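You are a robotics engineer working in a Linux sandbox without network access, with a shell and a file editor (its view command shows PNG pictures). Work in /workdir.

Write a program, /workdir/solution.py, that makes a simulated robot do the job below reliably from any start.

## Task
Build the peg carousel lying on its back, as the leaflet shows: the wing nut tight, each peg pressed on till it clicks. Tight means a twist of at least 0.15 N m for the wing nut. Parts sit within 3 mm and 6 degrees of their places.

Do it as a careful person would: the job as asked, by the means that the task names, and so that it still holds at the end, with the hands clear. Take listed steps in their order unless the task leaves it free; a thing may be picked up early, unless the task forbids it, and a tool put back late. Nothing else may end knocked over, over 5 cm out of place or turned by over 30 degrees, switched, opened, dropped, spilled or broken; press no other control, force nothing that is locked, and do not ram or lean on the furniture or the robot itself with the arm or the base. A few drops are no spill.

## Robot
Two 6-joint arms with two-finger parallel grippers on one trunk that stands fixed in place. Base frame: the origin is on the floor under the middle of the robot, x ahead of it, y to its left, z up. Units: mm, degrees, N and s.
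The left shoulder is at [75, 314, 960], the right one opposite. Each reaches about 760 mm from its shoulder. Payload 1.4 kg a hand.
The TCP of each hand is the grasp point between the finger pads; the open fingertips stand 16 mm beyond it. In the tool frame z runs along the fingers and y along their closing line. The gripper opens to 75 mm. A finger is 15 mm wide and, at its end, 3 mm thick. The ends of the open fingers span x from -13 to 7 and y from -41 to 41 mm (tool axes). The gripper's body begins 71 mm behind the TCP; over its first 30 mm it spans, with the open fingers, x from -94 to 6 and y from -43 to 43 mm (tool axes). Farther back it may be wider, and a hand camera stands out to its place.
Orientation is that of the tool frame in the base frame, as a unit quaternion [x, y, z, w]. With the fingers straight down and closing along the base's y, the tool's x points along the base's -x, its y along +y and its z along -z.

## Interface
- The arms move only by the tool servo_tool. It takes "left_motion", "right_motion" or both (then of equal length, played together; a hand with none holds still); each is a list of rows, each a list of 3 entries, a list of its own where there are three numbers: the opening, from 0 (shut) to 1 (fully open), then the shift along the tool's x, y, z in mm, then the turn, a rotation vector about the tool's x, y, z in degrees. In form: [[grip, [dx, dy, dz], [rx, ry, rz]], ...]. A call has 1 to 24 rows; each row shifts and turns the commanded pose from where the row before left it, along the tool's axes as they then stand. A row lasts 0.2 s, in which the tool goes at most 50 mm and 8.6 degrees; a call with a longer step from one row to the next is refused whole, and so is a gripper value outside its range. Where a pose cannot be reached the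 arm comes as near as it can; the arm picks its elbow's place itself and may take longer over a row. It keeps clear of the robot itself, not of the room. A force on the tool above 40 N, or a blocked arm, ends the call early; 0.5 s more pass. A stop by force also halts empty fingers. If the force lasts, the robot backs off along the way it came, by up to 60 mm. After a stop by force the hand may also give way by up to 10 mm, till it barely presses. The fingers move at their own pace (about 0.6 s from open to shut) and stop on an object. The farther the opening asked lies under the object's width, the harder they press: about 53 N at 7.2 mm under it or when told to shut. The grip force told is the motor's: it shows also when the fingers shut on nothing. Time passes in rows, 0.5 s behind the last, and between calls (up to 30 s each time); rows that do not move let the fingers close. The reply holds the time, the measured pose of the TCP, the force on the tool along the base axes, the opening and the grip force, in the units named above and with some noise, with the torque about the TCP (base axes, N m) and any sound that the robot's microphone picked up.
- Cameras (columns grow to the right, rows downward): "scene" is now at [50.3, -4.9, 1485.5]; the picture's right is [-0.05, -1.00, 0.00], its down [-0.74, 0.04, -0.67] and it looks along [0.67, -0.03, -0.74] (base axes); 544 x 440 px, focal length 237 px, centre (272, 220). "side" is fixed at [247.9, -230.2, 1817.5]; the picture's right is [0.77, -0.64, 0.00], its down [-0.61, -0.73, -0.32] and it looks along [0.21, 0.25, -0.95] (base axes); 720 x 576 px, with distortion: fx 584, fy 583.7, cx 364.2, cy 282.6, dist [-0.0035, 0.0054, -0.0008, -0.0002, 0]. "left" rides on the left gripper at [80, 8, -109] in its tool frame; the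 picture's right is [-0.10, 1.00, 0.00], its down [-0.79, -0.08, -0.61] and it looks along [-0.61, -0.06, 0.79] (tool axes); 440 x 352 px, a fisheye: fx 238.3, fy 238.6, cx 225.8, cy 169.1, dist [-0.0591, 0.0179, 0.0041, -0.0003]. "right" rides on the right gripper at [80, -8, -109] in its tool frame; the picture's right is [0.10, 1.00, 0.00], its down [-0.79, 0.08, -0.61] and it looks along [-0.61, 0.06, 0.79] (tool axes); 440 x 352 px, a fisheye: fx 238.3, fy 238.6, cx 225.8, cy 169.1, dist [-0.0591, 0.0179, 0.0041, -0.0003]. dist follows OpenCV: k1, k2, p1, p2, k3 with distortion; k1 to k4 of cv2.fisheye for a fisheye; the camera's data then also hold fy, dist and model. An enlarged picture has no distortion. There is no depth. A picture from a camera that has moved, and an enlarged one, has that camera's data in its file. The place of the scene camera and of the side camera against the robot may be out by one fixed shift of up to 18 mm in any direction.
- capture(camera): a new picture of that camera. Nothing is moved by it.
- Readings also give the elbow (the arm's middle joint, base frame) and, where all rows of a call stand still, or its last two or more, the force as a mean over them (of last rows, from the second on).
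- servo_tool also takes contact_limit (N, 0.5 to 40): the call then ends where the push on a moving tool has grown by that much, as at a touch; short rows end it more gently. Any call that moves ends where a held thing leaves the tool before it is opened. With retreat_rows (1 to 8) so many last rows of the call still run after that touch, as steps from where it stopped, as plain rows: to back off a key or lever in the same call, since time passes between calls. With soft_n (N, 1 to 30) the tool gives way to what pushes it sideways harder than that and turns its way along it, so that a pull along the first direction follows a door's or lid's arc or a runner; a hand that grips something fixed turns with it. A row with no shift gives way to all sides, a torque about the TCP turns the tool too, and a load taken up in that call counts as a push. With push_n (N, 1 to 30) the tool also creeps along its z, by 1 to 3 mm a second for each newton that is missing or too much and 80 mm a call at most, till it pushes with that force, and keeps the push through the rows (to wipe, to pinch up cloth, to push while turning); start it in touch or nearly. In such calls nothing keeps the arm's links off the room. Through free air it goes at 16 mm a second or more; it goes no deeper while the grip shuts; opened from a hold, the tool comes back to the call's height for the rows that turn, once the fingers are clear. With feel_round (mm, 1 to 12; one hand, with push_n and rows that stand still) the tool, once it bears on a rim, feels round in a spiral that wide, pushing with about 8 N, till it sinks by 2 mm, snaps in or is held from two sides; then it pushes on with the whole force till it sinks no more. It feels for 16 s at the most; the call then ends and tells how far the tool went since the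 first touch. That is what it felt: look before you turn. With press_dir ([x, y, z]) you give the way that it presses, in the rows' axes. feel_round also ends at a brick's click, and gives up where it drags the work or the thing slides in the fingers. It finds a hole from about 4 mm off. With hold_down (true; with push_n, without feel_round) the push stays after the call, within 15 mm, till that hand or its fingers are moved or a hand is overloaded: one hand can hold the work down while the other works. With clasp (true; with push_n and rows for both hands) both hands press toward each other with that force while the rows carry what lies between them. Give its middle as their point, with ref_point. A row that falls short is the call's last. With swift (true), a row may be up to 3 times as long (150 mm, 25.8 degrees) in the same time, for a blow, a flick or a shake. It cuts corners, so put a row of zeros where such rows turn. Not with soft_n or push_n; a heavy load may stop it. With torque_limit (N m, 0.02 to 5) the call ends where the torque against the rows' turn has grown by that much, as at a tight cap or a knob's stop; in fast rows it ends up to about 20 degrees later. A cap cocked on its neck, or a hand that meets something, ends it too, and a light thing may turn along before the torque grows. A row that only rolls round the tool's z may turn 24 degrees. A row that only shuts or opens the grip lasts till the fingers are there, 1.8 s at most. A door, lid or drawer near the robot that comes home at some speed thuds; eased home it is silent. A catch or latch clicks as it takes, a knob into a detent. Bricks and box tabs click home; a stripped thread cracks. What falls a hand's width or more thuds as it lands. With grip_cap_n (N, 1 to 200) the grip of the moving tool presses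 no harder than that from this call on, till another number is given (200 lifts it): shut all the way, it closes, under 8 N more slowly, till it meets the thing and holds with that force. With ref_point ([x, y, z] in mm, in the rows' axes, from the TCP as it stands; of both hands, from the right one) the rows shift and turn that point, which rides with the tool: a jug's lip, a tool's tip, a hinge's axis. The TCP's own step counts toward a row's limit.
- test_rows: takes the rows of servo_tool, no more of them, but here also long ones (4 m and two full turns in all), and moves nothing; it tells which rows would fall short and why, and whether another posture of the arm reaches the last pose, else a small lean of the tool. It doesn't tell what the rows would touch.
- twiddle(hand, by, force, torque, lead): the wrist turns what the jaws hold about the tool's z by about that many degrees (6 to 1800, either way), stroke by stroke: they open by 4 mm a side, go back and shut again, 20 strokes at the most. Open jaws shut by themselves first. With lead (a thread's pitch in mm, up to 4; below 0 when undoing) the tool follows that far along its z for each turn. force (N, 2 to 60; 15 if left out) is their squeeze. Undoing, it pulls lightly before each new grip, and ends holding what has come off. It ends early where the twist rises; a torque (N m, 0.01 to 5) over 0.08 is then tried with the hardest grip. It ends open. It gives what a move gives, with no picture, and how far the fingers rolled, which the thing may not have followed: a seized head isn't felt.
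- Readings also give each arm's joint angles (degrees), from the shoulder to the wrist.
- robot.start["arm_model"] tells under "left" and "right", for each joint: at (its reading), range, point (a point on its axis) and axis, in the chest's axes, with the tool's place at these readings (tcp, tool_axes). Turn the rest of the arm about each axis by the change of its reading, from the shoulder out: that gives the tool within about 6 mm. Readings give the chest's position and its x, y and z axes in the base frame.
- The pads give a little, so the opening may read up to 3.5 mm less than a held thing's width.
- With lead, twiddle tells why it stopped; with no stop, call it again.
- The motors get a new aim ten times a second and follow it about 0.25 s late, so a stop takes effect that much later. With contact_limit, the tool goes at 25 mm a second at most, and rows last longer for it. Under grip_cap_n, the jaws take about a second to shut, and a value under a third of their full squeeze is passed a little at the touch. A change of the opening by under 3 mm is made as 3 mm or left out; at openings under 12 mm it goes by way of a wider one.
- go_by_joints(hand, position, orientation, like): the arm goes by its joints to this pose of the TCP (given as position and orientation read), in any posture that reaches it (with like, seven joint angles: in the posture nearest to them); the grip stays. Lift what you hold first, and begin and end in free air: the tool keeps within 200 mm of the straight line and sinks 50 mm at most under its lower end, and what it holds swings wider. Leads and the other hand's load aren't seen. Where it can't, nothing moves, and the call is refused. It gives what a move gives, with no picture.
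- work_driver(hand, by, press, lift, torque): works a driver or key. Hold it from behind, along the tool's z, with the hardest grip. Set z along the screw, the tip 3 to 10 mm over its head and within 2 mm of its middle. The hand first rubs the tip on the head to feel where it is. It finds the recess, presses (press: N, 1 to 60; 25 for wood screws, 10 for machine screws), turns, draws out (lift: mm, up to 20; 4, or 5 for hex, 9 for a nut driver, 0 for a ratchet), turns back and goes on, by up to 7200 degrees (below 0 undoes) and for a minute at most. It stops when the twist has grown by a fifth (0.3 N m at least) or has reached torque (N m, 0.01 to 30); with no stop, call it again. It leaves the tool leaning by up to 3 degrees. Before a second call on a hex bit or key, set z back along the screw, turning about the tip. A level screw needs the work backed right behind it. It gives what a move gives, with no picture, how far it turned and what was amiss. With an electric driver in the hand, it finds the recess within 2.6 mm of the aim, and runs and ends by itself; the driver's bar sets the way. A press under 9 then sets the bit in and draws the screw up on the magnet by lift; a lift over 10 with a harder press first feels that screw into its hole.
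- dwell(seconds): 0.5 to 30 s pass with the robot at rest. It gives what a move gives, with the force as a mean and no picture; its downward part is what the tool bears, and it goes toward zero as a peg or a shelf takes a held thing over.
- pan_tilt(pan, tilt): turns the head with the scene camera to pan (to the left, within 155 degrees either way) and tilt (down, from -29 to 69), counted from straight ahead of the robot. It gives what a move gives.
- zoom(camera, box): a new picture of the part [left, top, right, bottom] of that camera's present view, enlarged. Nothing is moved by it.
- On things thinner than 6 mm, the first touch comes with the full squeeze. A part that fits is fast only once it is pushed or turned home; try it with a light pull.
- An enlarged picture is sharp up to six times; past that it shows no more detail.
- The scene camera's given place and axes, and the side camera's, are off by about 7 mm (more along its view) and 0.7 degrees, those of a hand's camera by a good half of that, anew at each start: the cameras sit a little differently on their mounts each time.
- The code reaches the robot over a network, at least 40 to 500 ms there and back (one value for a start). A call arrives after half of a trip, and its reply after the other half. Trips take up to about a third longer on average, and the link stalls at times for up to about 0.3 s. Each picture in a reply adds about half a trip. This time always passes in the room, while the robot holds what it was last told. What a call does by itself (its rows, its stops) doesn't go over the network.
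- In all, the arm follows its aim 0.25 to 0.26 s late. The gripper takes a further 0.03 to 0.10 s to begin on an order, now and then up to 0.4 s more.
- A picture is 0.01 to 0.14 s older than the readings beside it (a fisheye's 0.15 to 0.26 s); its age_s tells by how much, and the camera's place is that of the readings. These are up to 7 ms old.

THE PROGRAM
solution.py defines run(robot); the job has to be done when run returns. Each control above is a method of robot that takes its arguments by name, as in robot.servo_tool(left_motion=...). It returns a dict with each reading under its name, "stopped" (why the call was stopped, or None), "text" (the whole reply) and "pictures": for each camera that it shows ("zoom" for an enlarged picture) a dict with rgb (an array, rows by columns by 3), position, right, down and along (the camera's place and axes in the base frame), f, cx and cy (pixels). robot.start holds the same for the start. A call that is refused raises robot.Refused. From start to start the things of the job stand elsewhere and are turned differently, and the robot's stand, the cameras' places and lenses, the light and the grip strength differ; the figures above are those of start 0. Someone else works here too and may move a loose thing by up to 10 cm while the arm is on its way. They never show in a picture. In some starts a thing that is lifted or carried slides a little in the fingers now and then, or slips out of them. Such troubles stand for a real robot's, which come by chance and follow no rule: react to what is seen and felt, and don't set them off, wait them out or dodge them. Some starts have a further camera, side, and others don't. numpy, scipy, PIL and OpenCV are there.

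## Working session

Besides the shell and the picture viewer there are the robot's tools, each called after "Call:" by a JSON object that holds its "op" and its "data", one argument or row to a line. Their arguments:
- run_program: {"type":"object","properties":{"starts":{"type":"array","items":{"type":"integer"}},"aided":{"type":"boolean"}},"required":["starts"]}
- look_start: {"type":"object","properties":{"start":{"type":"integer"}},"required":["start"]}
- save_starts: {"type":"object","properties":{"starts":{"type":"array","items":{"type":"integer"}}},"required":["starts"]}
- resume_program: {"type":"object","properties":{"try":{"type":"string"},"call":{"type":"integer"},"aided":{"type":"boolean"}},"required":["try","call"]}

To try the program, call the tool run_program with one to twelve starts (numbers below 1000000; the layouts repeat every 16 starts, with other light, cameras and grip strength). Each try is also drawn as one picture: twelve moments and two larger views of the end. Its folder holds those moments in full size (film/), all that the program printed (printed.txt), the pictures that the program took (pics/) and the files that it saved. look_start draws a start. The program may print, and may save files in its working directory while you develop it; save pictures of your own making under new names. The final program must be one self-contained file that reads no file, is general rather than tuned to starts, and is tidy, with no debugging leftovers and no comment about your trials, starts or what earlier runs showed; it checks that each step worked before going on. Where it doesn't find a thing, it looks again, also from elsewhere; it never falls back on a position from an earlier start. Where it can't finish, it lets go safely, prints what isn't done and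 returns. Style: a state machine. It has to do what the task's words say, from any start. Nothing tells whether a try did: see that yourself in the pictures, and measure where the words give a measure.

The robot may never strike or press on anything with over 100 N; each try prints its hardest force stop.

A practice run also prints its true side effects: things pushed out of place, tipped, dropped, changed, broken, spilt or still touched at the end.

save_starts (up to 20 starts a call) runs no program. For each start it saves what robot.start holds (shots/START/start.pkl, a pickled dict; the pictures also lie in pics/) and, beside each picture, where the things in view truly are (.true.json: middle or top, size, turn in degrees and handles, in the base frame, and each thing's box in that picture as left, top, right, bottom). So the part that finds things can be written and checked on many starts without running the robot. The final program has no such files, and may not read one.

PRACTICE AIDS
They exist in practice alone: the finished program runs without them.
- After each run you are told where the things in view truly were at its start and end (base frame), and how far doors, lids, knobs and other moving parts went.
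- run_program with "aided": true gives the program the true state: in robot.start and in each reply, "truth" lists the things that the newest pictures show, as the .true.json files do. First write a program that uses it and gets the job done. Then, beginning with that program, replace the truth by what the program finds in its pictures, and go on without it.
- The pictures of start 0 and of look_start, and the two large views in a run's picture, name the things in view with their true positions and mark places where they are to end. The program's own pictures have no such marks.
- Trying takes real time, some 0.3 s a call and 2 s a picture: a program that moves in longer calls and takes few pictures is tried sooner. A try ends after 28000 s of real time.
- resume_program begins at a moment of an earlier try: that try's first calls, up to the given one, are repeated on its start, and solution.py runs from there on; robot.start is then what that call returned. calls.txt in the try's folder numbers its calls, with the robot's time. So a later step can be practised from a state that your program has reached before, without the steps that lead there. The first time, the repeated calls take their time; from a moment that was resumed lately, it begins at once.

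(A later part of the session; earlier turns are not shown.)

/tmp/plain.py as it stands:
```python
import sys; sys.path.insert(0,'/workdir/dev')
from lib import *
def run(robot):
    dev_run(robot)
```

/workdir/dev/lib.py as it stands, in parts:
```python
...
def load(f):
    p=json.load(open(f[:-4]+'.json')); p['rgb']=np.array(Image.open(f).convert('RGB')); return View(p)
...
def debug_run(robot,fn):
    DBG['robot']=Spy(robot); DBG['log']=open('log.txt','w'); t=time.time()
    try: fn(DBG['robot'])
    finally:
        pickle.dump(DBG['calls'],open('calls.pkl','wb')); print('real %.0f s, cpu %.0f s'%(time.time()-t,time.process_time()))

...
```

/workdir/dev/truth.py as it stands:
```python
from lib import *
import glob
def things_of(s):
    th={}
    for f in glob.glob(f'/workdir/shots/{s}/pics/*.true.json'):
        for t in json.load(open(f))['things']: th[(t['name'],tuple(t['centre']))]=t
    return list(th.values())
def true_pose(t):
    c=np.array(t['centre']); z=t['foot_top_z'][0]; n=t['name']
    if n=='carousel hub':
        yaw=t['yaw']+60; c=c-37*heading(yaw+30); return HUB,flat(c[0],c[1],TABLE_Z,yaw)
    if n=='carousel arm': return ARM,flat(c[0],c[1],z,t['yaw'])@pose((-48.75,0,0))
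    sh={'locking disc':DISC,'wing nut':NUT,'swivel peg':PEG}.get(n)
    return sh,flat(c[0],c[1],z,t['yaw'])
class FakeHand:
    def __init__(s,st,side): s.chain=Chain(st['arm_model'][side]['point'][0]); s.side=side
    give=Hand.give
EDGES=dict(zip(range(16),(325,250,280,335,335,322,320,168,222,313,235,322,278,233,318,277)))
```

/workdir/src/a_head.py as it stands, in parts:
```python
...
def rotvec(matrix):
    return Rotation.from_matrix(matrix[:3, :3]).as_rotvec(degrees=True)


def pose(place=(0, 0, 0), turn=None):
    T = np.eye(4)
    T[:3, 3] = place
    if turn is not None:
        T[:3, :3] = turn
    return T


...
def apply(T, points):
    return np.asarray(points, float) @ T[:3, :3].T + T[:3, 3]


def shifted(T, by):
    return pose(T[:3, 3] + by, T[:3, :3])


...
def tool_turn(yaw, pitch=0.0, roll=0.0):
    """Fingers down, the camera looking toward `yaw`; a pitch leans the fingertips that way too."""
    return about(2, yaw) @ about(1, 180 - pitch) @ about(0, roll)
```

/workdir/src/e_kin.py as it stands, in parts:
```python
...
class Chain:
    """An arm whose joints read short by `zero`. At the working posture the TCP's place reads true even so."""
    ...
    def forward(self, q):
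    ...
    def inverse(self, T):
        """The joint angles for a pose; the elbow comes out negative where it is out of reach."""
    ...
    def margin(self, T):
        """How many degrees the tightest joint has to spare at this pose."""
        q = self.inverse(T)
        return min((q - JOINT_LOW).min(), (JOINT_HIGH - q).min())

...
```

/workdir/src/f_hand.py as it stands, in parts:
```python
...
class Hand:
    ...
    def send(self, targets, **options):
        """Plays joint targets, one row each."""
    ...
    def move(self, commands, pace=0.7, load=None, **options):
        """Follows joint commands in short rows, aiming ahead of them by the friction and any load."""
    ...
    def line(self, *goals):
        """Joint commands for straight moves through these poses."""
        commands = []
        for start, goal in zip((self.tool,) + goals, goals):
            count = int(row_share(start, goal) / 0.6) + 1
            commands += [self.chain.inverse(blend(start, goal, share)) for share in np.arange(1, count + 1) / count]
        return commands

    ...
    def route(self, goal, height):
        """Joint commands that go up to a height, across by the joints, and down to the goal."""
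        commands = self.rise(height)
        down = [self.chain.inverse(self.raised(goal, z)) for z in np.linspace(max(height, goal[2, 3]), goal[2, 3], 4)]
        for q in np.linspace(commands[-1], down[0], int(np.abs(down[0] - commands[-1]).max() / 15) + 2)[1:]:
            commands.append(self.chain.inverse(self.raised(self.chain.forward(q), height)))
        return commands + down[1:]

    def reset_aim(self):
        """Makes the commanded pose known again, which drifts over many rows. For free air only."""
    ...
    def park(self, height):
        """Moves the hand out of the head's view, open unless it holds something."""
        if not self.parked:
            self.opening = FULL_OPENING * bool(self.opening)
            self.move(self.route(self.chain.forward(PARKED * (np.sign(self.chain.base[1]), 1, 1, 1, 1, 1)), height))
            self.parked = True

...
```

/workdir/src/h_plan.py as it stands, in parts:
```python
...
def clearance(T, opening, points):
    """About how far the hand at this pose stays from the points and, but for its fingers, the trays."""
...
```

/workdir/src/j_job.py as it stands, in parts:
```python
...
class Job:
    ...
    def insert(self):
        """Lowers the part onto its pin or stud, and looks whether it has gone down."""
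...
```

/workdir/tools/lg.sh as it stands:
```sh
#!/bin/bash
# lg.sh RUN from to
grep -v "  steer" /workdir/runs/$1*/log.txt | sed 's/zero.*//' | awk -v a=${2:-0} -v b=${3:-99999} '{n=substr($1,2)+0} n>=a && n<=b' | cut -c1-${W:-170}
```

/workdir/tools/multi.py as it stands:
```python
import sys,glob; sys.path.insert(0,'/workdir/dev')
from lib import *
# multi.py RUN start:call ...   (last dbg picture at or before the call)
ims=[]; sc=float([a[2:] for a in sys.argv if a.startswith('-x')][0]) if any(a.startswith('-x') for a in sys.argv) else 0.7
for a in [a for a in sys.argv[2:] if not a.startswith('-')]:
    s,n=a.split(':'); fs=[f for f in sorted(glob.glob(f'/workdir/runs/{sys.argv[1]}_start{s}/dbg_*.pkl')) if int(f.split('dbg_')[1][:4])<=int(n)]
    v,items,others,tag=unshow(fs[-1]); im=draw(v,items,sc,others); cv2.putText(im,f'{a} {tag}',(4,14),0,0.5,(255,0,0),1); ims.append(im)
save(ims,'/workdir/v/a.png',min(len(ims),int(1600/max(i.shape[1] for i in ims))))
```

```bash
cd /workdir && sed 's/zero.*//' runs/037_start77/log.txt | awk '{n=substr($1,2)+0} n>=723 && n<=750' | cut -c1-150 | head -44; python - <<'E'
import pickle,numpy as np
np.set_printoptions(precision=1,suppress=True,linewidth=200,sign=' ',floatmode='fixed')
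R=np.load('/tmp/aim.npy'); C=pickle.load(open('/workdir/runs/037_start77/calls.pkl','rb'))
cl={int(r[1]):r[15] for r in R if r[0]==77}
for n,s,j,a,F,M,w,z in C:
    if 724<=n<=734 or 836<=n<=839 or 965<=n<=970: print(n,s[0],j,'aim-j',a-j,F,round(cl[n]))
E
```

```text
[723] sight 0.58 407 raw [5.9 5.3 1.7] now [6.2 3.5] 0.10 
[723] STATE carry
[725] STATE look_down
[726] reset [-0.1 -0.   0.1 -0.8  0.1  0. ] 1101.20
[727] held 0.83 70 [-2.1  0.2  0.5] [0.3 0.7 0.6]
[728] arm fit 0.83 186 [4.2 1.6] 2.93
[728] measure off [-23.8   8.4  55.5] [-20.8  25.4 -30.6] base 739.00 [0. 0.] TRUE [-9.6 13.8 40.6] tilt 33 
[728] STATE align
[730]   steer [-5.2 29.3 -1.6] -0.17 1.88 [  0.9  -1.7 -30.9]
[731]   steer [-4.1 31.3  1.9] -0.86 1.84 [  0.9  -1.7 -30.9]
[732]   steer [-5.9 29.9 -0.8] -0.34 1.95 [  1.   -1.9 -31. ]
[733]   steer [-5.9 30.1 -0.8] -0.34 1.96 [  0.9  -2.  -31. ]
[734]   steer [-6.  30.1 -0.8] -0.34 1.98 [  0.9  -2.  -31. ]
[735]   steer [-5.6 29.9 -0.8] -0.33 1.86 [  0.9  -1.9 -30.9]
[736]   steer [-5.9 29.7 -0.8] -0.34 1.94 [  1.   -1.9 -31. ]
[737]   steer [-6.  30.  -0.8] -0.34 1.98 [  1.  -2. -31.]
[738]   steer [-5.5 29.7 -0.8] -0.33 1.83 [  0.9  -1.8 -31. ]
[739]   steer [-5.5 29.8 -0.8] -0.33 1.84 [  0.9  -1.8 -30.9]
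[740]   steer [-5.7 29.9 -0.8] -0.34 1.90 [  0.9  -1.9 -31. ]
[741]   steer [-5.7 29.9 -0.8] -0.33 1.89 [  0.9  -1.9 -30.9]
[742]   steer [-5.7 29.9 -0.7] -0.35 1.89 [  0.9  -1.9 -30.9]
[743]   steer [-6.4 28.4 -1.3] -0.22 2.02 [  1.2  -1.9 -31. ]
[745] held 0.98 85 [-0.1 -0.2  0.1] [-0.3  0.2 -0.5]
[746] arm fit 0.92 193 [0.  0.2] 0.18
[746] measure off [ 4.5 25.8 16.6] [  3.8   0.8 -31.2] base 739.00 [0. 0.] TRUE [ 0.3 22.3 11.6] tilt 4 
[746] landing [ 8.7 28.3] [  4.7  -0.1 -31.2]
[748]   steer [-4.3 30.2 -2.7] -0.00 1.69 [  0.6  -1.5 -31.6]
[749]   steer [-3.6 31.4  0.4] -0.60 1.80 [  0.7  -1.5 -31.5]
[750]   steer [-5.9 28.  -0.3] -0.39 1.93 [  1.4  -1.6 -31.6]
724 r [ 55.7   9.5 103.1  46.5  -0.9 -93.8] aim-j [ 0.4 -1.2  0.7 -1.4 -0.4 -2.0] [ 2.5  3.0 -0.1] 42
725 r [  59.4    3.3  129.4   21.2   -2.1 -116.3] aim-j [-0.3  1.3  0.4 -3.5  0.2 -0.7] [ 0.7  0.8  2.5] 6
729 r [  57.7   17.2  107.5   51.8   -5.4 -116.8] aim-j [-0.2  0.9 -1.1  1.2 -0.1 -0.2] [-3.6 -3.9 -0.3] 17
730 r [  58.2   26.3   94.7   67.0   -3.7 -116.9] aim-j [ 0.1 -0.1 -0.4  0.5  0.0 -0.1] [ 1.2  0.4 -0.3] 20
731 r [  58.2   26.9   94.7   66.9   -3.7 -116.9] aim-j [-0.0 -0.4 -0.0  0.1 -0.1 -0.1] [ 1.2  1.9  0.1] 21
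732 r [  58.2   26.4   94.7   66.8   -3.6 -116.8] aim-j [ 0.1  0.1  0.0  0.1 -0.1 -0.2] [ 1.7  0.8  0.7] 21
733 r [  58.2   26.4   94.7   66.8   -3.6 -116.8] aim-j [ 0.0  0.0 -0.0  0.0 -0.0 -0.2] [ 0.2  0.1  0.2] 21
734 r [  58.1   26.4   94.7   66.8   -3.6 -116.8] aim-j [ 0.0 -0.0  0.0 -0.0 -0.0 -0.2] [ 0.3  0.6  0.1] 21
837 r [  58.5   26.8   94.1   67.4   -3.5 -116.8] aim-j [-0.0 -0.0 -0.0  0.0  0.0 -0.0] [ 0.0 -0.3 -1.0] 21
838 r [  59.7   12.9  118.7   36.2   -1.5 -115.5] aim-j [-40.1 -16.4  -3.5  15.3   2.2  40.8] [ 3.2  2.0 -1.0] 99
839 r [ 18.0  33.4  64.7  72.6   6.3 -20.1] aim-j [-67.5 -32.4  35.8   5.7  -5.6  14.9] [-7.6 -2.8 -2.0] 96
966 r [  59.9   27.0   93.9   66.8   -3.3 -116.8] aim-j [ 0.0 -0.0  0.0 -0.0 -0.0  0.0] [-0.2  0.7 -0.1] 18
967 r [  60.6   14.2  116.7   37.4   -1.8 -116.2] aim-j [-44.1  11.2 -39.6  37.0  -4.7  34.2] [ 3.0  4.0 -1.5] 99
968 r [  55.7   25.6  106.9   38.8   -1.5 -110.1] aim-j [-45.3  11.4 -26.0  22.7  -5.1  32.2] [-0.3 -1.0  3.7] 99
969 r [  55.7   25.6  106.8   39.0   -1.5 -110.1] aim-j [-0.0 -0.0  0.1 -0.2 -0.0  0.1] [-0.4 -0.2  1.9] 31
970 r [ 10.4  28.6  71.6  79.1  -6.6 -78.8] aim-j [-0.3  1.1 -1.2  1.2 -0.8  1.6] [-6.1 -1.0 -2.1] 99
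```

```bash
cd /workdir && cat > solution.py <<'E'
import sys; sys.path.insert(0,'/workdir/dev')
from lib import *
def probe(robot):
    h=Hand(robot,'right'); l=Hand(robot,'left'); l.park(905.)
    out=[]
    for yaw,pitch,y,zs in ((0,0,-100,(770,800,840,880,920,960,1000)),(0,20,-100,(775,830,900)),(0,0,-220,(780,900)),(0,0,0,(780,900)),(90,0,-80,(780,850,920)),(150,0,-40,(780,850,920)),(-50,0,-100,(780,905))):
        for z in zs:
            try:
                T=pose((370,y,z),tool_turn(yaw,pitch))
                if h.chain.margin(T)<3: print('skip',yaw,pitch,y,z); continue
                h.move(h.route(T,max(z,850))); h.reset_aim()
                way=[shifted(T,(-d,0,0)) for d in range(10,231,10)]
                way=[W for W in way if h.chain.margin(W)>2]
                h.send([h.nominal.inverse(W) for W in way]+[h.nominal.inverse(way[-1])])
                print(yaw,pitch,y,z,'asked',way[-1][0,3],'got',h.read[:3,3],rotvec(inv(way[-1])@h.read),'clear %.1f'%clearance(h.read,0,TRUNK))
                out.append((h.read,way[-1]))
                h.aim=h.read
                h.move(h.line(shifted(h.read,(70,0,10)))); h.reset_aim()
            except (Trouble,robot.Refused) as e: print(yaw,pitch,y,z,str(e)[:80])
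    pickle.dump(out,open('probe.pkl','wb'))
def run(robot):
    debug_run(robot,probe)
E
```

```text
(no output)
```

Call:
{"op": "run_program", "data": {
  "starts": [7],
  "aided": true
}}

```text
start 7: the program ran to its end; ended at 266 s after 110 calls; force stops 0; side effects: none; picture: runs/038_start7/film.png
truly, at the start (base frame, mm): carousel hub middle [427.0, -163.0, 761.0], turned 138.0 degrees; carousel arm middle [271.0, 167.0, 758.0], turned -97.0 degrees; carousel arm middle [314.0, 162.0, 758.0], turned -97.0 degrees; carousel arm middle [357.0, 157.0, 758.0], turned -97.0 degrees; carousel arm middle [400.0, 152.0, 758.0], turned -97.0 degrees; carousel arm middle [442.0, 146.0, 758.0], turned -97.0 degrees; carousel arm middle [485.0, 141.0, 758.0], turned -97.0 degrees; locking disc middle [450.0, -370.0, 749.0], turned -90.0 degrees; swivel peg middle [290.0, -345.0, 781.0], turned -90.0 degrees; swivel peg middle [290.0, -420.0, 781.0], turned -90.0 degrees; swivel peg middle [290.0, -495.0, 781.0], turned -90.0 degrees; swivel peg middle [360.0, -345.0, 781.0], turned -90.0 degrees; swivel peg middle [360.0, -420.0, 781.0], turned -90.0 degrees; swivel peg middle [360.0, -495.0, 781.0], turned -90.0 degrees; wing nut middle [450.0, -475.0, 755.0], turned -90.0 degrees; peg tray middle [375.0, -420.0, 746.0], turned -90.0 degrees
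truly, at the end (base frame, mm): carousel hub middle [427.0, -163.0, 761.0], turned 138.0 degrees; carousel arm middle [271.0, 167.0, 758.0], turned -97.0 degrees; carousel arm middle [314.0, 162.0, 758.0], turned -97.0 degrees; carousel arm middle [357.0, 157.0, 758.0], turned -97.0 degrees; carousel arm middle [400.0, 152.0, 758.0], turned -97.0 degrees; carousel arm middle [442.0, 146.0, 758.0], turned -97.0 degrees; carousel arm middle [485.0, 141.0, 758.0], turned -97.0 degrees; locking disc middle [450.0, -370.0, 749.0], turned -90.0 degrees; swivel peg middle [290.0, -345.0, 781.0], turned -90.0 degrees; swivel peg middle [290.0, -420.0, 781.0], turned -90.0 degrees; swivel peg middle [290.0, -495.0, 781.0], turned -90.0 degrees; swivel peg middle [360.0, -345.0, 781.0], turned -90.0 degrees; swivel peg middle [360.0, -420.0, 781.0], turned -90.0 degrees; swivel peg middle [360.0, -495.0, 781.0], turned -90.0 degrees; wing nut middle [450.0, -475.0, 755.0], turned -90.0 degrees; arm tray middle [378.0, 154.0, 746.0], turned -97.0 degrees
0 0 -100 770 asked 140.0 got [ 170.9 -102.   767.8] [ 0.7  1.1 -0.1] clear -5.9
0 0 -100 800 asked 140.0 got [ 171.5 -102.1  798.1] [0.6 0.9 0.1] clear -0.4
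0 0 -100 840 asked 140.0 got [ 171.8 -101.4  838.7] [ 0.7  1.  -0. ] clear -0.2
0 0 -100 880 asked 140.0 got [ 141.9 -101.   879.5] [ 0.6  0.7 -0.1] clear -0.1
0 0 -100 920 asked 140.0 got [142.5 -99.6 920.5] [ 0.3  0.5 -0.2] clear 18.5
0 0 -100 960 asked 140.0 got [142.  -98.7 959.4] [ 0.2  0.3 -0.1] clear 48.2
skip 0 0 -100 1000
0 20 -100 775 asked 140.0 got [ 301.1 -102.4  770.3] [ 0.5  1.5 -0.4] clear -0.3
0 20 -100 830 asked 140.0 got [183.6 -93.8 829.3] [-0.4  0.4 -0.2] clear -9.3
0 20 -100 900 asked 140.0 got [141.2 -94.6 899.8] [-0.5  0.4 -0.1] clear 9.0
0 0 -220 780 asked 140.0 got [ 182.  -222.3  778.8] [ 0.5  1.1 -0.1] clear -3.8
0 0 -220 900 asked 140.0 got [ 145.  -218.5  901. ] [-0.5 -0.3  0. ] clear 4.5
0 0 0 780 asked 140.0 got [171.1  -2.8 775.2] [ 1.1  1.1 -0.1] clear -7.7
0 0 0 900 asked 140.0 got [141.1  -0.2 897.5] [ 0.8  0.6 -0.1] clear 5.2
90 0 -80 780 asked 140.0 got [228.2 -82.9 775.7] [-1.   1.  -0.2] clear 6.2
90 0 -80 850 asked 140.0 got [210.4 -82.  847.7] [-0.6  1.  -0.2] clear 10.8
90 0 -80 920 asked 140.0 got [142.1 -79.9 919.2] [-0.6  1.1 -0.3] clear 21.6
150 0 -40 780 asked 140.0 got [277.4 -42.9 773.7] [-1.4 -0.1 -0.1] clear 6.1
150 0 -40 850 asked 140.0 got [210.2 -40.4 847. ] [-1.1 -0.3 -0.2] clear -1.6
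150 0 -40 920 asked 140.0 got [141.6 -38.5 918.7] [-0.8  0.1 -0.2] clear 19.8
-50 0 -100 780 asked 140.0 got [ 215.3 -104.8  777.3] [ 1.1 -0.  -0.1] clear -10.6
-50 0 -100 905 asked 140.0 got [143.1 -96.7 906.7] [-0.3  0.4 -0.2] clear 11.1
real 74 s, cpu 2 s
```

```bash
cd /workdir && cp /tmp/plain.py solution.py && cat > /tmp/t.py <<'E'
import sys; sys.path.insert(0,'/workdir/dev')
from lib import *
c=Chain((75,-314))
for q in ([59.7,12.9,118.7,36.2,-1.5,-115.5],[60.6,14.2,116.7,37.4,-1.8,-116.2],[58.5,26.8,94.1,67.4,-3.5,-116.8],[59.4,3.3,129.4,21.2,-2.1,-116.3]):
    T=c.forward(np.array(q)); print(T[:3,3],T[:3,0].round(2).tolist(),T[:3,2].round(2).tolist(),clearance(T,0,TRUNK),[apply(T,s.corners)[:,0].min().round() for s in HAND_BODY],[apply(T,s.corners)[:,2].min().round() for s in HAND_BODY])
E
python /tmp/t.py; grep -n "^8[34][0-9]\b" runs/037_start77/calls.txt | sed -n 8,11p | cut -c1-260; python - <<'E'
import pickle
s=pickle.load(open('/workdir/shots/0/start.pkl','rb')); print(s['arm_model']['right']['range'])
E
```

```text
[275.7 -40.8 817.9] [0.99, -0.09, 0.07] [0.08, 0.2, -0.98] 5.586974966184812 [169.0, 175.0, 328.0, 257.0] [857.0, 907.0, 913.0, 924.0]
[273.5 -31.6 818.1] [1.0, -0.06, 0.06] [0.07, 0.19, -0.98] 5.352347061187999 [170.0, 176.0, 328.0, 257.0] [859.0, 908.0, 913.0, 924.0]
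[277.6 -39.2 823.3] [0.99, -0.09, -0.12] [-0.13, -0.09, -0.99] 20.253025087182408 [188.0, 207.0, 353.0, 285.0] [875.0, 924.0, 905.0, 924.0]
[279.1 -34.5 844. ] [0.98, -0.1, 0.17] [0.19, 0.4, -0.9] 2.8772006084705595 [165.0, 159.0, 317.0, 247.0] [858.0, 909.0, 933.0, 937.0]
837:837 1248.3 s servo_tool
838:838 1250.0 s servo_tool
839:839 1255.3 s servo_tool
840:840 1257.3 s servo_tool
[[-148.0, 173.0], [-88.0, 118.0], [0.0, 0.0], [2.0, 175.0], [-88.0, 88.0], [2.0, 178.0], [-118.0, 118.0]]
```

```bash
cd /workdir && grep -n "TROUBLE" runs/037_start{74,72,64}/log.txt | cut -c1-150; n=$(grep "TROUBLE" runs/037_start74/log.txt | head -1 | sed 's/\[\([0-9]*\).*/\1/'); W=140 tools/lg.sh 037_start74 $((n-25)) $((n+60)) | grep -v "reset\|grasp error\|width\|spot\|seated" | head -70
```

```text
runs/037_start74/log.txt:323:[288] TROUBLE the hub is not where it was seen before
runs/037_start74/log.txt:888:[885] TROUBLE stopped in row 3 (right hand): the force on the tool passed its limit at 40 N (the readings are from after 
runs/037_start72/log.txt:18:[20] TROUBLE a part is not where it was seen before
runs/037_start72/log.txt:699:[719] TROUBLE an arm is not where it was seen before
runs/037_start64/log.txt:657:[689] TROUBLE a part is not where it was seen before
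runs/037_start64/log.txt:734:[764] TROUBLE no peg is to be had
runs/037_start64/log.txt:751:[780] TROUBLE no peg is to be had
runs/037_start64/log.txt:768:[796] TROUBLE no peg is to be had
runs/037_start64/log.txt:785:[812] TROUBLE no peg is to be had
[266] released 0.92 244 [-0.   0.5  0.3] [-0.5 -1.4 -0.3]
[266] STATE plan
[266] plan disc [0.] [351.4  25.2] -110.10 site [363.  18.] 13.35 edge 222.56
[268] STATE locate
[273] sight 0.60 555 raw [-0.6  9.2  2.2] now [1.  1.8] 1.21 
[273] STATE fetch
[276] sight 0.88 310 raw [-5.3 18.1 -0.8] now [-5.5 18.4] -4.22 
[276] grasp disc [ 506.6 -220.4] 0.00 [0. 0. 0.]
[278] sight 0.89 306 raw [ 0.7  0.8 -0.8] now [0.8 1. ] -2.05 
[283] STATE carry
[284] STATE look_down
[286] held 0.56 220 [ 0.8 -0.1 -0.4] [-0.2  2.6 -0. ]
[288] hub fit 0.43 427
[288] TROUBLE the hub is not where it was seen before
[288] STATE recover
[289] STATE survey
[297] hub 1.39 0.90 395 [ 2.3 -4.5  9.8] [1.7 1.  0.8]
[298] STATE plan
[298] plan disc [0.] [345.   27.3] -109.22 site [360.  30.] 19.99 edge 220.00
[298] STATE locate
[303] sight 0.65 566 raw [ 5.8 -0.2  0.3] now [ 6.4 -1. ] 0.86 
[303] STATE carry
[305] STATE look_down
[307] held 0.56 218 [-0.   0.1  0.2] [ 0.1 -0.2  0.1]
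[309] hub fit 0.45 505
[309] measure off [-0.8 -1.5 96. ] [-0.1 -0.5  0.1] base 740.32 [0.2 0.2] TRUE [-1.  -2.1 96.6] tilt 1 
[309] STATE align
[313] held 0.57 221 [-0.1 -0.   0. ] [-0.1  0.1  0.1]
[314] hub fit 0.48 333
[314] measure off [ 1.2  0.5 32.5] [ 0.7 -0.5  0.2] base 740.59 [0.1 0.5] TRUE [ 1.1  0.4 33.6] tilt 2 
[314] landing [ 1.3 -2.2] [-0.3 -0.6  0.2]
[321] held 0.56 222 [ 0. -0. -0.] [-0.  -0.1  0.1]
[322] hub fit 0.48 342
[322] measure off [ 0.7  1.4 32.2] [ 1.1 -0.3  0.3] base 740.60 [0.2 0.7] TRUE [ 0.4  0.9 32.6] tilt 2 
[322] landing [ 0.8 -1.3] [ 0.1 -0.4  0.3]
[322] STATE insert
[323] entered [ 1.1 -3.  20. ] [-1.8 -2.   1.9]
[325] held 0.68 204 [-0.1 -0.   0.3] [0.  0.  0.1]
[326] hub fit 0.61 350
[326] measure off [ 0.2 -0.7  1. ] [-0.8 -0.5  0.8] base 740.43 [0.  0.5] TRUE [ 0.3 -0.2  1.6] tilt 2 
[326] force [0.9 0.9 1.1]
[326] STATE release
[330] released 0.67 288 [ 0.2 -0.4 -0.3] [ 0.7  1.2 -1.1]
[330] STATE plan
[330] plan wing nut [1.] [348.5  26.4] -108.66 site [366.  30.] 23.69 edge 226.42
[330] STATE fetch
[334] sight 0.90 210 raw [-7.7 13.  -2.8] now [-7.3 13.1] 0.63 
[334] grasp wing nut [ 501.8 -325.5] 1.00 [ -7.9  -7.9 -89.8]
[336] sight 0.94 200 raw [ 0.9  1.3 -2.1] now [0.9 1.4] -0.05 
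[342] STATE carry
[344] STATE look_down
[346] held 0.66 161 [ 0.5 -1.6 -2.8] [-0.6 -0.3  0.3]
[348] hub fit 0.65 391
[348] measure off [-1.8  0.1 35.5] [-0.3  0.8  0.4] base 740.73 [ 0.  -0.1] TRUE [-0.9  1.8 36.6] tilt 1 
[348] STATE align
```

```bash
cd /workdir && W=130 tools/lg.sh 037_start74 835 900 | grep -v "reset\|grasp error\|width\|spot\|seated" | head -50; python - <<'E'
import pickle,numpy as np
np.set_printoptions(precision=1,suppress=True,linewidth=200,sign=' ',floatmode='fixed')
R=np.load('/tmp/aim.npy'); C=pickle.load(open('/workdir/runs/037_start74/calls.pkl','rb'))
cl={int(r[1]):r[15] for r in R if r[0]==74}
for n,s,j,a,F,M,w,z in C:
    if 874<=n<=886: print(n,s[0],j,'aim-j',a-j,F,round(cl[n]))
E
python tools/multi.py 037 74:288 74:309 72:20 72:719 64:689 -x0.8
```

```text
[836] sight 0.96 143 raw [-1.9  6.2 -1.9] now [-1.3  5.9] 2.12 
[836] grasp peg [ 408.7 -338.8] 4.69 [ 25.1  -0.  178.2]
[843] sight 0.92 140 raw [-2.4 -4.1 -1. ] now [-2.  -3.5] -1.42 
[849] STATE locate
[854] sight 0.55 407 raw [0.3 5.4 0.9] now [0.8 3.8] 0.17 
[854] STATE carry
[855] STATE look_down
[857] held 0.97 62 [2.1 0.1 0.8] [-0.3  1.5 -0.3]
[858] arm fit 0.95 130 [ 4.1 -0.4] 0.79
[858] measure off [ 5.7  1.1 47.3] [ 0.2  3.7 -1.3] base 739.00 [0. 0.] TRUE [ 7.   0.3 45.6] tilt 3 
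[858] STATE align
[874] held 0.97 69 [-0.3 -0.1  0.3] [-0.2  0.8 -0.4]
[875] arm fit 0.99 91 [-0.   1.9] 0.55
[875] measure off [ 9.3  2.3 10.8] [-0.3 -0.3 -1.3] base 739.00 [0. 0.] TRUE [ 7.5  2.4 10.6] tilt 2 
[875] landing [9.9 2.2] [-0.3 -0.4 -1.3]
[885]    !! ['stopped in row 3 (right hand): the force on the tool passed its limit at 40 N (the readings are from after the stop)
[885] TROUBLE stopped in row 3 (right hand): the force on the tool passed its limit at 40 N (the readings are from after the stop)
[885] STATE recover
[886] STATE survey
[894] hub 1.62 0.89 311 [ 3.2 -1.3  9. ] [-0.7  2.5  1.4]
[895] STATE plan
[895] plan peg [inf] [342.8  33.3] -178.57 site [360.  39.] 24.58 edge 220.00
[895] STATE locate
[900] sight 0.67 389 raw [11.6 -7.6  0.3] now [11.9 -8.2] 0.70 
[900] STATE put_back
876 r [ 52.6  73.3   8.9  83.6  -2.7 -12.7] aim-j [-0.0 -0.5  1.1 -0.7 -0.4  0.0] [ 3.8  4.3  1.9] 99
877 r [ 52.6  74.0   6.9  84.6  -3.3 -12.8] aim-j [-0.1 -0.7  3.1 -1.2  0.3  0.0] [-3.4 -5.7  0.6] 99
878 r [ 52.7  74.0   9.7  85.1  -2.8 -12.7] aim-j [-0.0 -0.0  0.3 -0.5 -0.1 -0.1] [-2.4 -2.6 -0.4] 99
879 r [ 52.6  73.9   9.3  83.8  -3.0 -12.8] aim-j [ 0.1 -1.1  0.7 -0.9  0.2  0.1] [ 2.3  4.0 -0.6] 99
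880 r [ 52.6  73.0  11.6  82.5  -2.9 -12.7] aim-j [-0.0 -0.2 -1.6  0.4 -0.1 -0.1] [ 0.9  1.3 -1.1] 99
881 r [ 52.6  73.3   9.8  83.6  -3.0 -12.7] aim-j [-0.0 -0.5  0.2 -0.6  0.1 -0.1] [ 3.0  2.0 -0.6] 99
882 r [ 52.6  73.3   6.4  83.8  -3.0 -12.7] aim-j [ 0.0 -0.5  3.6 -0.8 -0.0  0.0] [ 0.8  0.4  0.8] 99
883 r [ 52.6  72.6   9.9  83.0  -3.0 -12.8] aim-j [ 0.0  0.2  0.1 -0.0 -0.0  0.1] [ 1.3  4.4  0.5] 99
884 r [ 52.6  72.7   7.8  83.1  -2.9 -12.7] aim-j [-0.0 -0.1  2.2 -0.3 -0.1 -0.0] [-3.7 -5.1  0.7] 99
885 r [ 52.6  75.0   7.7  84.1  -2.9 -12.7] aim-j [-0.0 -2.2  2.3 -1.0  0.1 -0.0] [ 0.9  0.1  0.9] 99
886 r [ 52.6  75.2   7.5  84.3  -3.0 -12.8] aim-j [-0.0 -0.2  2.5 -0.2  0.0  0.1] [-2.2 -3.9  0.5] 99
```

View /workdir/v/a.png

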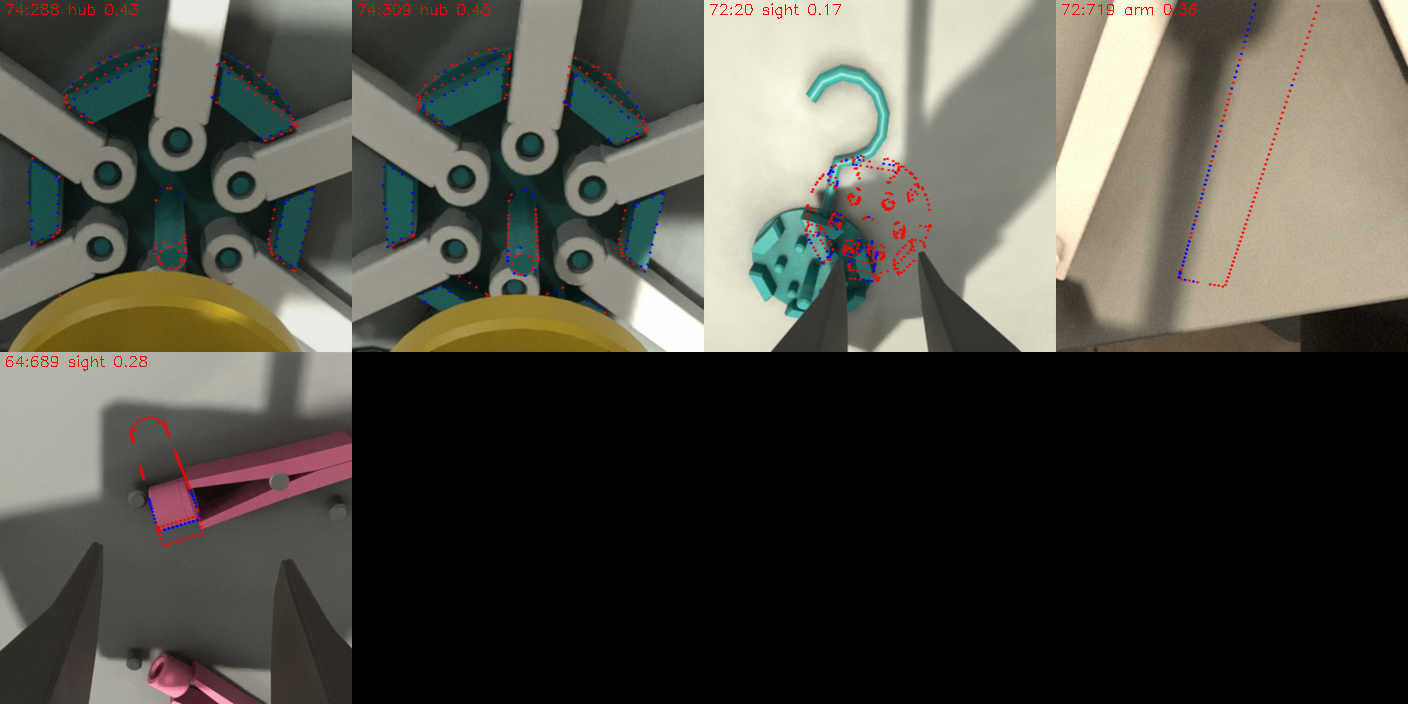

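```bash
cd /workdir && W=150 tools/lg.sh 037_start64 560 690 | grep "STATE\|plan\|shift\|grasp peg\|hub off" | grep -v "align\|insert\|press\|look_down\|release" ; ls runs/037_start64/film; python tools/multi.py 037 64:578 64:609 64:643 64:684 64:686 -x0.8
```

```text
[565] STATE survey
[574] STATE plan
[574] plan peg [ 4.   inf  inf 65.2  0.   inf] [439.7  56.7] 82.06 site [438.  57.] 0.10 edge 326.00
[574] STATE locate
[580] STATE fetch
[583] grasp peg [ 462.8 -134.4] 0.00 [0. 0. 0.]
[589] STATE locate
[593] STATE carry
[613] STATE plan
[613] plan peg [inf inf inf inf inf] [444.  63.] 79.34 site [441.  60.] 16.28 edge 327.70
[615] STATE locate
[621] STATE shift_hub
[621] shift left [440.4  61.4] 81.40 to [438.  60.] 31.40 grasp [ 3.9 -3.9 89.9]
[633] hub off target [-0.4 -1.2] 0.90
[633] STATE plan
[633] plan peg [inf inf inf 0.  0.3] [438.3  58.8] 32.30 site [438.  60.] 6.96 edge 323.80
[635] STATE locate
[641] STATE fetch
[644] grasp peg [ 460.8 -208.6] 0.00 [0. 0. 0.]
[651] STATE locate
[655] STATE carry
[679] STATE plan
[679] plan peg [inf inf inf 0.8] [439.4  58.7] 30.36 site [438.  60.] 9.54 edge 325.21
[679] STATE fetch
[683] grasp peg [ 530.2 -210.5] 1.48 [0. 0. 0.]
[689] STATE recover
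[690] STATE survey
00_0s.png
01_55s.png
02_105s.png
03_179s.png
04_288s.png
05_453s.png
06_628s.png
07_817s.png
08_1010s.png
09_1210s.png
10_1472s.png
11_1561s.png
```

```bash
cd /workdir && ls runs/037_start64/dbg_06[4-8]* | xargs -n1 basename | tr '\n' ' '; python tools/multi.py 037 64:644 64:646 64:655 64:683 -x0.9; python - <<'E'
import sys; sys.path.insert(0,'/workdir/dev')
from lib import *
C=pickle.load(open('/workdir/runs/037_start64/calls.pkl','rb')); c=Chain((75,-314))
for n,s,j,a,F,M,w,z in C:
    if 641<=n<=656 or 678<=n<=689:
        T=c.forward(j); print(n,s[0],j,T[:3,3],'F',F,w)
E
grep "TRUTH" runs/037_start64/log.txt | head -1 | tr ')' '\n' | grep peg
```

```text
dbg_0640_0.pkl dbg_0641_0.pkl dbg_0644_0.pkl dbg_0646_0.pkl dbg_0655_0.pkl dbg_0658_0.pkl dbg_0659_0.pkl dbg_0663_0.pkl dbg_0664_0.pkl dbg_0667_0.pkl dbg_0668_0.pkl dbg_0671_0.pkl dbg_0679_0.pkl dbg_0683_0.pkl dbg_0689_0.pkl 642 r [ 16.4  40.7  63.6  78.7  -3.4 -71.1] [ 476.6 -228.5  856.2] F [0.2 0.3 0.2] 44.1
645 r [ 16.4  41.8  69.1  72.1  -3.5 -68.2] [ 470.  -229.9  825.6] F [ 1.8  0.8 -0.2] 44.1
647 r [ 16.5  43.2  70.   70.   -3.4 -68.2] [ 470.  -229.2  811.6] F [-3.1 -0.4 -0.1] 44.1
648 r [ 16.4  43.2  70.   69.3  -3.5 -68.2] [ 473.  -228.9  811.4] F [-0.1  0.5 -0.2] 44.1
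649 r [ 16.5  44.6  71.2  67.2  -3.4 -68.1] [ 470.4 -229.1  796.9] F [-2.  -0.3  0. ] 44.1
650 r [ 16.5  44.7  71.1  67.2  -3.3 -68.1] [ 471.4 -229.   797. ] F [-2.1  0.2 -0.2] 44.1
651 r [ 16.5  44.7  71.   67.2  -3.3 -68.1] [ 471.4 -228.9  797.1] F [-2.3 -0.6 -0.2] 11.1
652 r [40.5 33.6 66.1 59.8 -5.4 -1.1] [413.3  -5.6 897.7] F [ 0.7 -0.3 -0.4] 11.1
656 r [ 34.7  53.   41.5  88.6  -3.5 -52.2] [452.5 -83.  858.3] F [-3.1 -1.7 -0.6] 11.1
678 r [ 34.3  54.5  45.1  83.3  -4.  -57.1] [459.1 -83.1 830.1] F [-0.9  0.4  0.1] 27.9
680 r [16.  48.7 39.6 90.2 -3.7 33.9] [ 488.4 -158.9  902.1] F [9.8 2.4 2.1] 44.1
681 r [ 4.3 55.3 36.6 90.5 -3.5 95.7] [ 553.1 -224.4  864.1] F [-4.6 -0.3 -0.4] 44.1
684 r [  6.7  81.    9.1 105.7  -0.1  39.2] [ 503.4 -235.6  779.1] F [-4.2 -0.2 17.2] 44.3
685 r [ 11.4  83.6   9.4 106.4  -1.1 -15.7] [ 483.3 -240.8  763.7] F [-2.8  1.2 11.3] 45.1
686 r [ 14.1  60.2  35.9  87.1  -1.9 -70.6] [ 541.2 -234.2  824. ] F [ 5.6  0.6 -0.3] 44.1
687 r [ 14.   60.2  35.9  87.1  -2.4 -70.7] [ 540.9 -233.1  823.5] F [-2.4  0.9 -1.4] 44.1
, ('swivel peg', [343.0, -6.0, 795.0], -145.0, 0
, ('swivel peg', [447.0, -57.0, 795.0], -84.0, 0
, ('swivel peg', [477.0, -279.0, 781.0], -92.0, 0
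, ('swivel peg', [504.0, -108.0, 751.0], -122.0, 91
, ('swivel peg', [506.0, -214.0, 751.0], -68.0, 91
, ('swivel peg', [549.0, -317.0, 758.0], -91.0, 80
```

View /workdir/v/a.png

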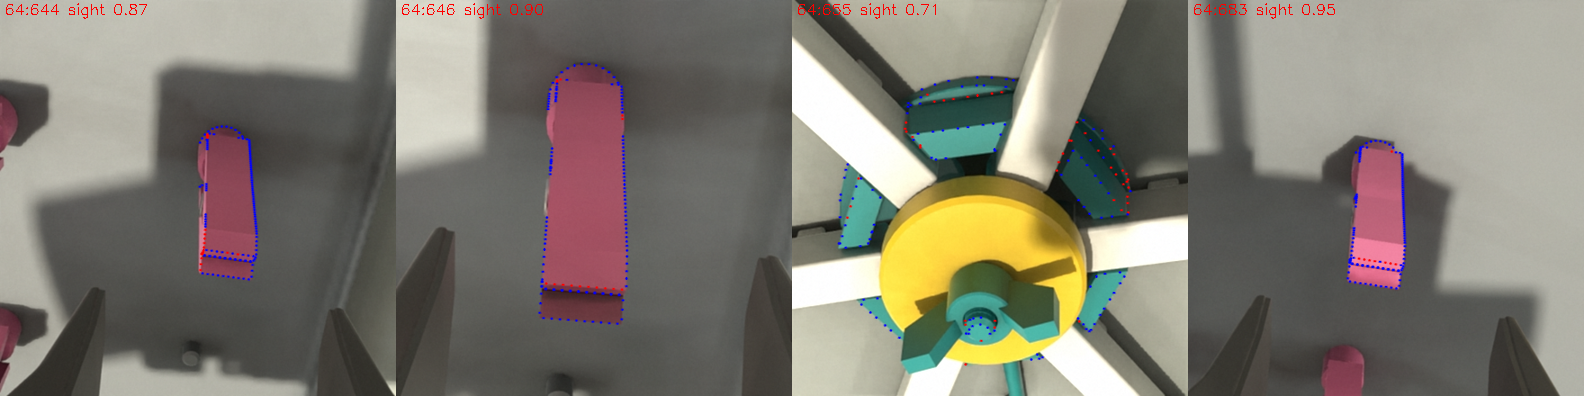

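```bash
cd /workdir && W=150 tools/lg.sh 037_start72 683 722 | grep -v "reset\|grasp error\|width\|spot\|seated\|held\|landing" | head -50; python - <<'E'
import sys; sys.path.insert(0,'/workdir/dev')
from lib import *
C=pickle.load(open('/workdir/runs/037_start72/calls.pkl','rb')); c=Chain((75,-314))
for n,s,j,a,F,M,w,z in C:
    if 704<=n<=719:
        T=c.forward(j); print(n,s[0],j,T[:3,3],'off',a-j,'F',F,w)
E
cat dev/t_plan.py
```

```text
[686] STATE locate
[690] sight 0.67 399 raw [-0.5 -3.4 -0.5] now [-1.  -3.6] 0.17 
[690] STATE carry
[692] STATE look_down
[695] arm fit 0.98 127 [2.1 5. ] 2.96
[695] measure off [-6.  -2.4 53.4] [ 0.4  0.8 -2.4] base 739.00 [0. 0.] TRUE [-5.8 -3.  52.6] tilt 1 
[695] STATE align
[702] arm fit 0.99 117 [-0.  -0.3] -0.06
[702] measure off [ 0.3 -2.3 14.9] [-0.8 -0.6 -0.6] base 739.00 [0. 0.] TRUE [-0.4 -2.9 14.6] tilt 1 
[702] STATE insert
[703] entered [0.3 0.4 8.3] [-1.  -1.9  2.2]
[705] measure off [-0.2  0.   8.5] [-0.1 -0.7 -0.9] base 739.00 [0. 0.] TRUE [-0.2 -0.7  8.6] tilt 0 
[705] force [-0.3  0.7  1.3]
[705] STATE press
[706] press 8 [-2.2 -2.9  3.8] [0.1 2.1 6.6]
[707] press 13 [-1.1 -0.1  8.1] [0.7 2.5 3.3]
[708] press 17 [-1.3  0.8 10.3] [0.7 2.7 2.8]
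[709] press 20 [0.1 2.5 9.4] [0.6 2.6 2.6]
[710] press 23 [ 0.4  0.9 10.8] [0.6 2.7 2.5]
[711] press 26 [ 0.2  0.8 10.7] [0.5 2.7 2.4]
[712] press 29 [-0.5  0.8 10.1] [0.5 2.8 2.3]
[713] press 32 [ 0.   2.  11.3] [0.5 2.8 2.2]
[715] measure off [ -2.7 -22.8  51.7] [-6.2 -0.5 -1.1] base 739.00 [0. 0.] TRUE [-2.7  4.5 15.6] tilt 6 
[715] STATE lift_off
[715] feel -2.11 arm height 736.89
[716] STATE look_down
[719] arm fit 0.36 126 [-3.9  4. ] 1.62
[719] TROUBLE an arm is not where it was seen before
[719] STATE recover
[720] STATE survey
704 r [ 66.1  47.3  58.4  69.6 -17.2 -89.1] [261.7 124.5 826. ] off [ 0.   0.3  0.3 -0.5 -0.1  0. ] F [-0.3  0.7  1.3] 10.8
706 r [ 66.1  47.4  58.6  69.6 -17.2 -89. ] [260.8 123.  824. ] off [-0.   2.4  1.1  0.   0.3 -0.1] F [-2.2 -2.9  3.8] 10.8
707 r [ 66.1  47.9  58.5  69.5 -17.4 -89.2] [260.4 123.1 820.6] off [0.  3.5 2.1 0.1 0.7 0.1] F [-1.1 -0.1  8.1] 10.8
708 r [ 66.1  47.8  58.7  69.4 -17.4 -89.2] [260.3 122.9 820.1] off [0.  4.8 2.6 0.2 0.9 0.1] F [-1.3  0.8 10.3] 10.8
709 r [ 66.1  47.9  58.6  69.3 -17.4 -89.1] [260.4 123.  819.9] off [ 0.   5.7  3.2  0.3  1.  -0. ] F [0.1 2.5 9.4] 10.8
710 r [ 66.1  47.9  58.7  69.3 -17.4 -89.1] [260.4 122.9 819.8] off [ 0.   6.7  3.7  0.3  1.1 -0. ] F [ 0.4  0.9 10.8] 10.8
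711 r [ 66.1  47.9  58.7  69.3 -17.4 -89.1] [260.4 122.8 819.7] off [ 0.   7.6  4.2  0.3  1.2 -0. ] F [ 0.2  0.8 10.7] 10.8
712 r [ 66.1  47.8  58.8  69.2 -17.4 -89.1] [260.4 122.7 819.6] off [ 0.   8.6  4.6  0.3  1.3 -0. ] F [-0.5  0.8 10.1] 10.8
713 r [ 66.1  47.9  58.8  69.2 -17.4 -89.1] [260.4 122.7 819.5] off [ 0.   9.5  5.1  0.4  1.5 -0. ] F [ 0.   2.  11.3] 10.8
714 r [ 65.9  42.4  57.3  69.3 -17.  -89.1] [270.2 138.6 870.6] off [ 0.2  4.8  1.1  0.3 -0.2 -0. ] F [ 0.2  0.6 -2.4] 10.8
716 r [ 65.6  37.1  57.   68.7 -17.1 -89. ] [276.4 146.8 917.7] off [ 0.3  5.4  0.4  0.4  0.1 -0.1] F [ 1.2  2.1 -1.7] 10.8
import sys; sys.path.insert(0,'/workdir/dev')
from truth import *
for s in range(16):
    st=pickle.load(open(f'shots/{s}/start.pkl','rb')); L,R=FakeHand(st,'left'),FakeHand(st,'right')
    th=things_of(s); P=[true_pose(t) for t in th]
    t=Table(None); t.trays=[T for sh,T in P if sh is None]; t.edge=EDGES[s]; t.hub=[T for sh,T in P if sh is HUB][0]
    pegs=[T for sh,T in P if sh is PEG]
    if len(t.trays)<2:
        c=np.mean([T[:3,3] for T in pegs],0); y=yaw_of(pegs[0]); t.trays.append(flat(*(c+heading(y+90)*45),y))
    site=choose_site([L,R],t)[0]; site2=choose_site([R],t)[0]
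    room=tray_gap(t.trays,site)
    sl=[seat_cost(L,ARMS,flat(*site,a)@pose((PIN_RADIUS,0,0))) for a in range(-180,180,10)]
    pc=[seat_cost(R,PEGS,flat(*site2,a)@pose((117,0,ARM_TOP))) for a in range(-180,180,10)]
    f=lambda v:''.join('x' if not np.isfinite(c) else str(min(9,int(c))) for c in v)
    print(s,site[:2].astype(int),'room',int(room),'inset',int(site[0]-t.edge),'slots',f(sl),'pegs',site2[:2].astype(int),f(pc),'disc %.1f nut %.1f'%(seat_cost(R,DISCS,flat(*site,0)@t.steps[6].seat),seat_cost(R,NUTS,flat(*site,0)@t.steps[7].seat)))
```

```bash
cd /workdir && cat > /tmp/t.py <<'E'
import sys; sys.path.insert(0,'/workdir/dev')
from lib import *
c=Chain((75,-314))
def pts(s):
    C=s.corners; return np.vstack([a+(b-a)*t for a,b in itertools.combinations(C,2) for t in np.linspace(0,1,9)])
def gap(T,opening):
    out=[]
    for P in [pts(s) for s in HAND_BODY]+[np.vstack([pts(s)+(0,side*opening/2,0) for side in(-1,1) for s in BARE_FINGERS[side]])]:
        W=apply(T,P); out.append(np.maximum(W[:,0]-165,W[:,2]-863).min())
    return np.array(out)
for got,asked in pickle.load(open('runs/038_start7/probe.pkl','rb')):
    if got[0,3]>150: print('probe',got[:3,3],gap(got,75))
for run,ns in ((72,range(706,711)),(74,range(824,829)),(77,range(1043,1049)),(71,(441,442,457,458,459,495,496,535,536))):
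    for n,s,j,a,F,M,w,z in pickle.load(open(f'runs/037_start{run}/calls.pkl','rb')):
        if n in ns: print(run,n,c.forward(a)[:3,3],gap(c.forward(a),w),'Fz',F[2],'roll lag %.1f'%(a-j)[5])
E
python /tmp/t.py
```

```text
probe [ 170.9 -102.   767.8] [-1.  13.9  3.8 16.5 -1.2]
probe [ 171.5 -102.1  798.1] [-0.7 39.3 33.9 46.8 -0.6]
probe [ 171.8 -101.4  838.7] [33.7 79.1 74.6 87.4 -0.2]
probe [ 301.1 -102.4  770.3] [ 94.9  85.6  -2.8  27.7 108.4]
probe [183.6 -93.8 829.3] [18.9 67.  23.6 48.3 -0. ]
probe [ 182.  -222.3  778.8] [10.1 25.  14.9 27.5  9.9]
probe [171.1  -2.8 775.2] [-0.8 16.3 11.  23.7 -1. ]
probe [228.2 -82.9 775.7] [ 5.9 26.7 41.1 49.1  0.5]
probe [210.4 -82.  847.7] [42.3 87.9 83.5 96.4  0.9]
probe [277.4 -42.9 773.7] [  2.8  23.8 159.  100.8  17. ]
probe [210.2 -40.4 847. ] [42.  88.2 92.  95.4 -1. ]
probe [ 215.3 -104.8  777.3] [ 1.7 26.7 11.8 25.9 -1.7]
72 706 [256.8 111.1 800. ] [ 16.4  55.4 164.6 108.9  30.9] Fz 3.8 roll lag -0.1
72 707 [253.4 101.9 784.4] [  6.2  43.6 162.2 107.1  28.7] Fz 8.14 roll lag 0.1
72 708 [250.5  94.3 772.2] [ -3.1  34.8 160.2 105.4  26.8] Fz 10.3 roll lag 0.1
72 709 [248.2  88.3 763.3] [ -4.6  27.5 158.6 104.1  25.2] Fz 9.4 roll lag -0.0
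72 710 [245.9  82.1 754.6] [ -6.2  26.2 157.  102.7  23.6] Fz 10.8 roll lag -0.0
74 825 [242.1  -5.6 805.4] [62.2 77.8 38.7 53.2 66.4] Fz 5.23 roll lag -0.0
74 826 [242.  -10.4 795.8] [61.7 77.1 28.3 43.  66.1] Fz 9.35 roll lag -0.0
74 827 [241.9 -14.3 788.2] [61.3 76.4 20.1 35.  65.8] Fz 12.73 roll lag 0.1
74 828 [241.7 -17.4 782.6] [60.9 75.9 13.9 29.  65.5] Fz 14.75 roll lag 0.1
77 1043 [266.9 -14.2 817.3] [56.7 75.9 36.9 55.5 73.9] Fz 1.3 roll lag 0.1
77 1045 [262.1 -24.4 805.2] [54.  72.1 28.  45.7 70.4] Fz 4.56 roll lag -0.0
77 1046 [258.7 -30.9 796.1] [51.8 69.4 20.8 37.9 67.8] Fz 8.31 roll lag -0.0
77 1047 [255.9 -36.3 789. ] [50.  67.6 15.3 31.8 65.6] Fz 12.15 roll lag -0.0
77 1048 [253.7 -40.5 783.8] [48.6 66.5 11.2 27.3 63.9] Fz 14.03 roll lag 0.0
71 441 [ 288.3 -156.1  765.5] [90.3 94.5  0.9 32.4 99.3] Fz 21.4 roll lag 0.7
71 442 [ 293.2 -150.4  765.3] [83.7 90.8  4.9 37.5 95.1] Fz 20.1 roll lag 0.6
71 457 [ 285.  -163.5  765.8] [67.6 84.4 13.3 43.6 79.4] Fz 19.1 roll lag 0.8
71 458 [ 286.9 -159.8  765.4] [88.9 93.  -0.5 30.9 97.9] Fz 21.6 roll lag 0.5
71 459 [ 292.4 -154.2  765.1] [82.9 90.4  4.1 36.7 94.2] Fz 22.0 roll lag 11.4
71 495 [ 269.4 -150.4  767.2] [54.3 69.6 -7.5 22.1 66. ] Fz 17.44 roll lag 0.1
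71 496 [ 271.1 -147.2  767.1] [ 76.1  79.5 -14.4  15.2  84.7] Fz 18.8 roll lag 8.0
71 535 [ 238.7 -146.7  770.4] [ 24.9  42.8 -11.6   7.4  36.9] Fz 20.5 roll lag 0.7
71 536 [ 242.9 -141.2  770.4] [ 42.7  52.2 -19.8   1.4  52.8] Fz 17.5 roll lag 16.0
```

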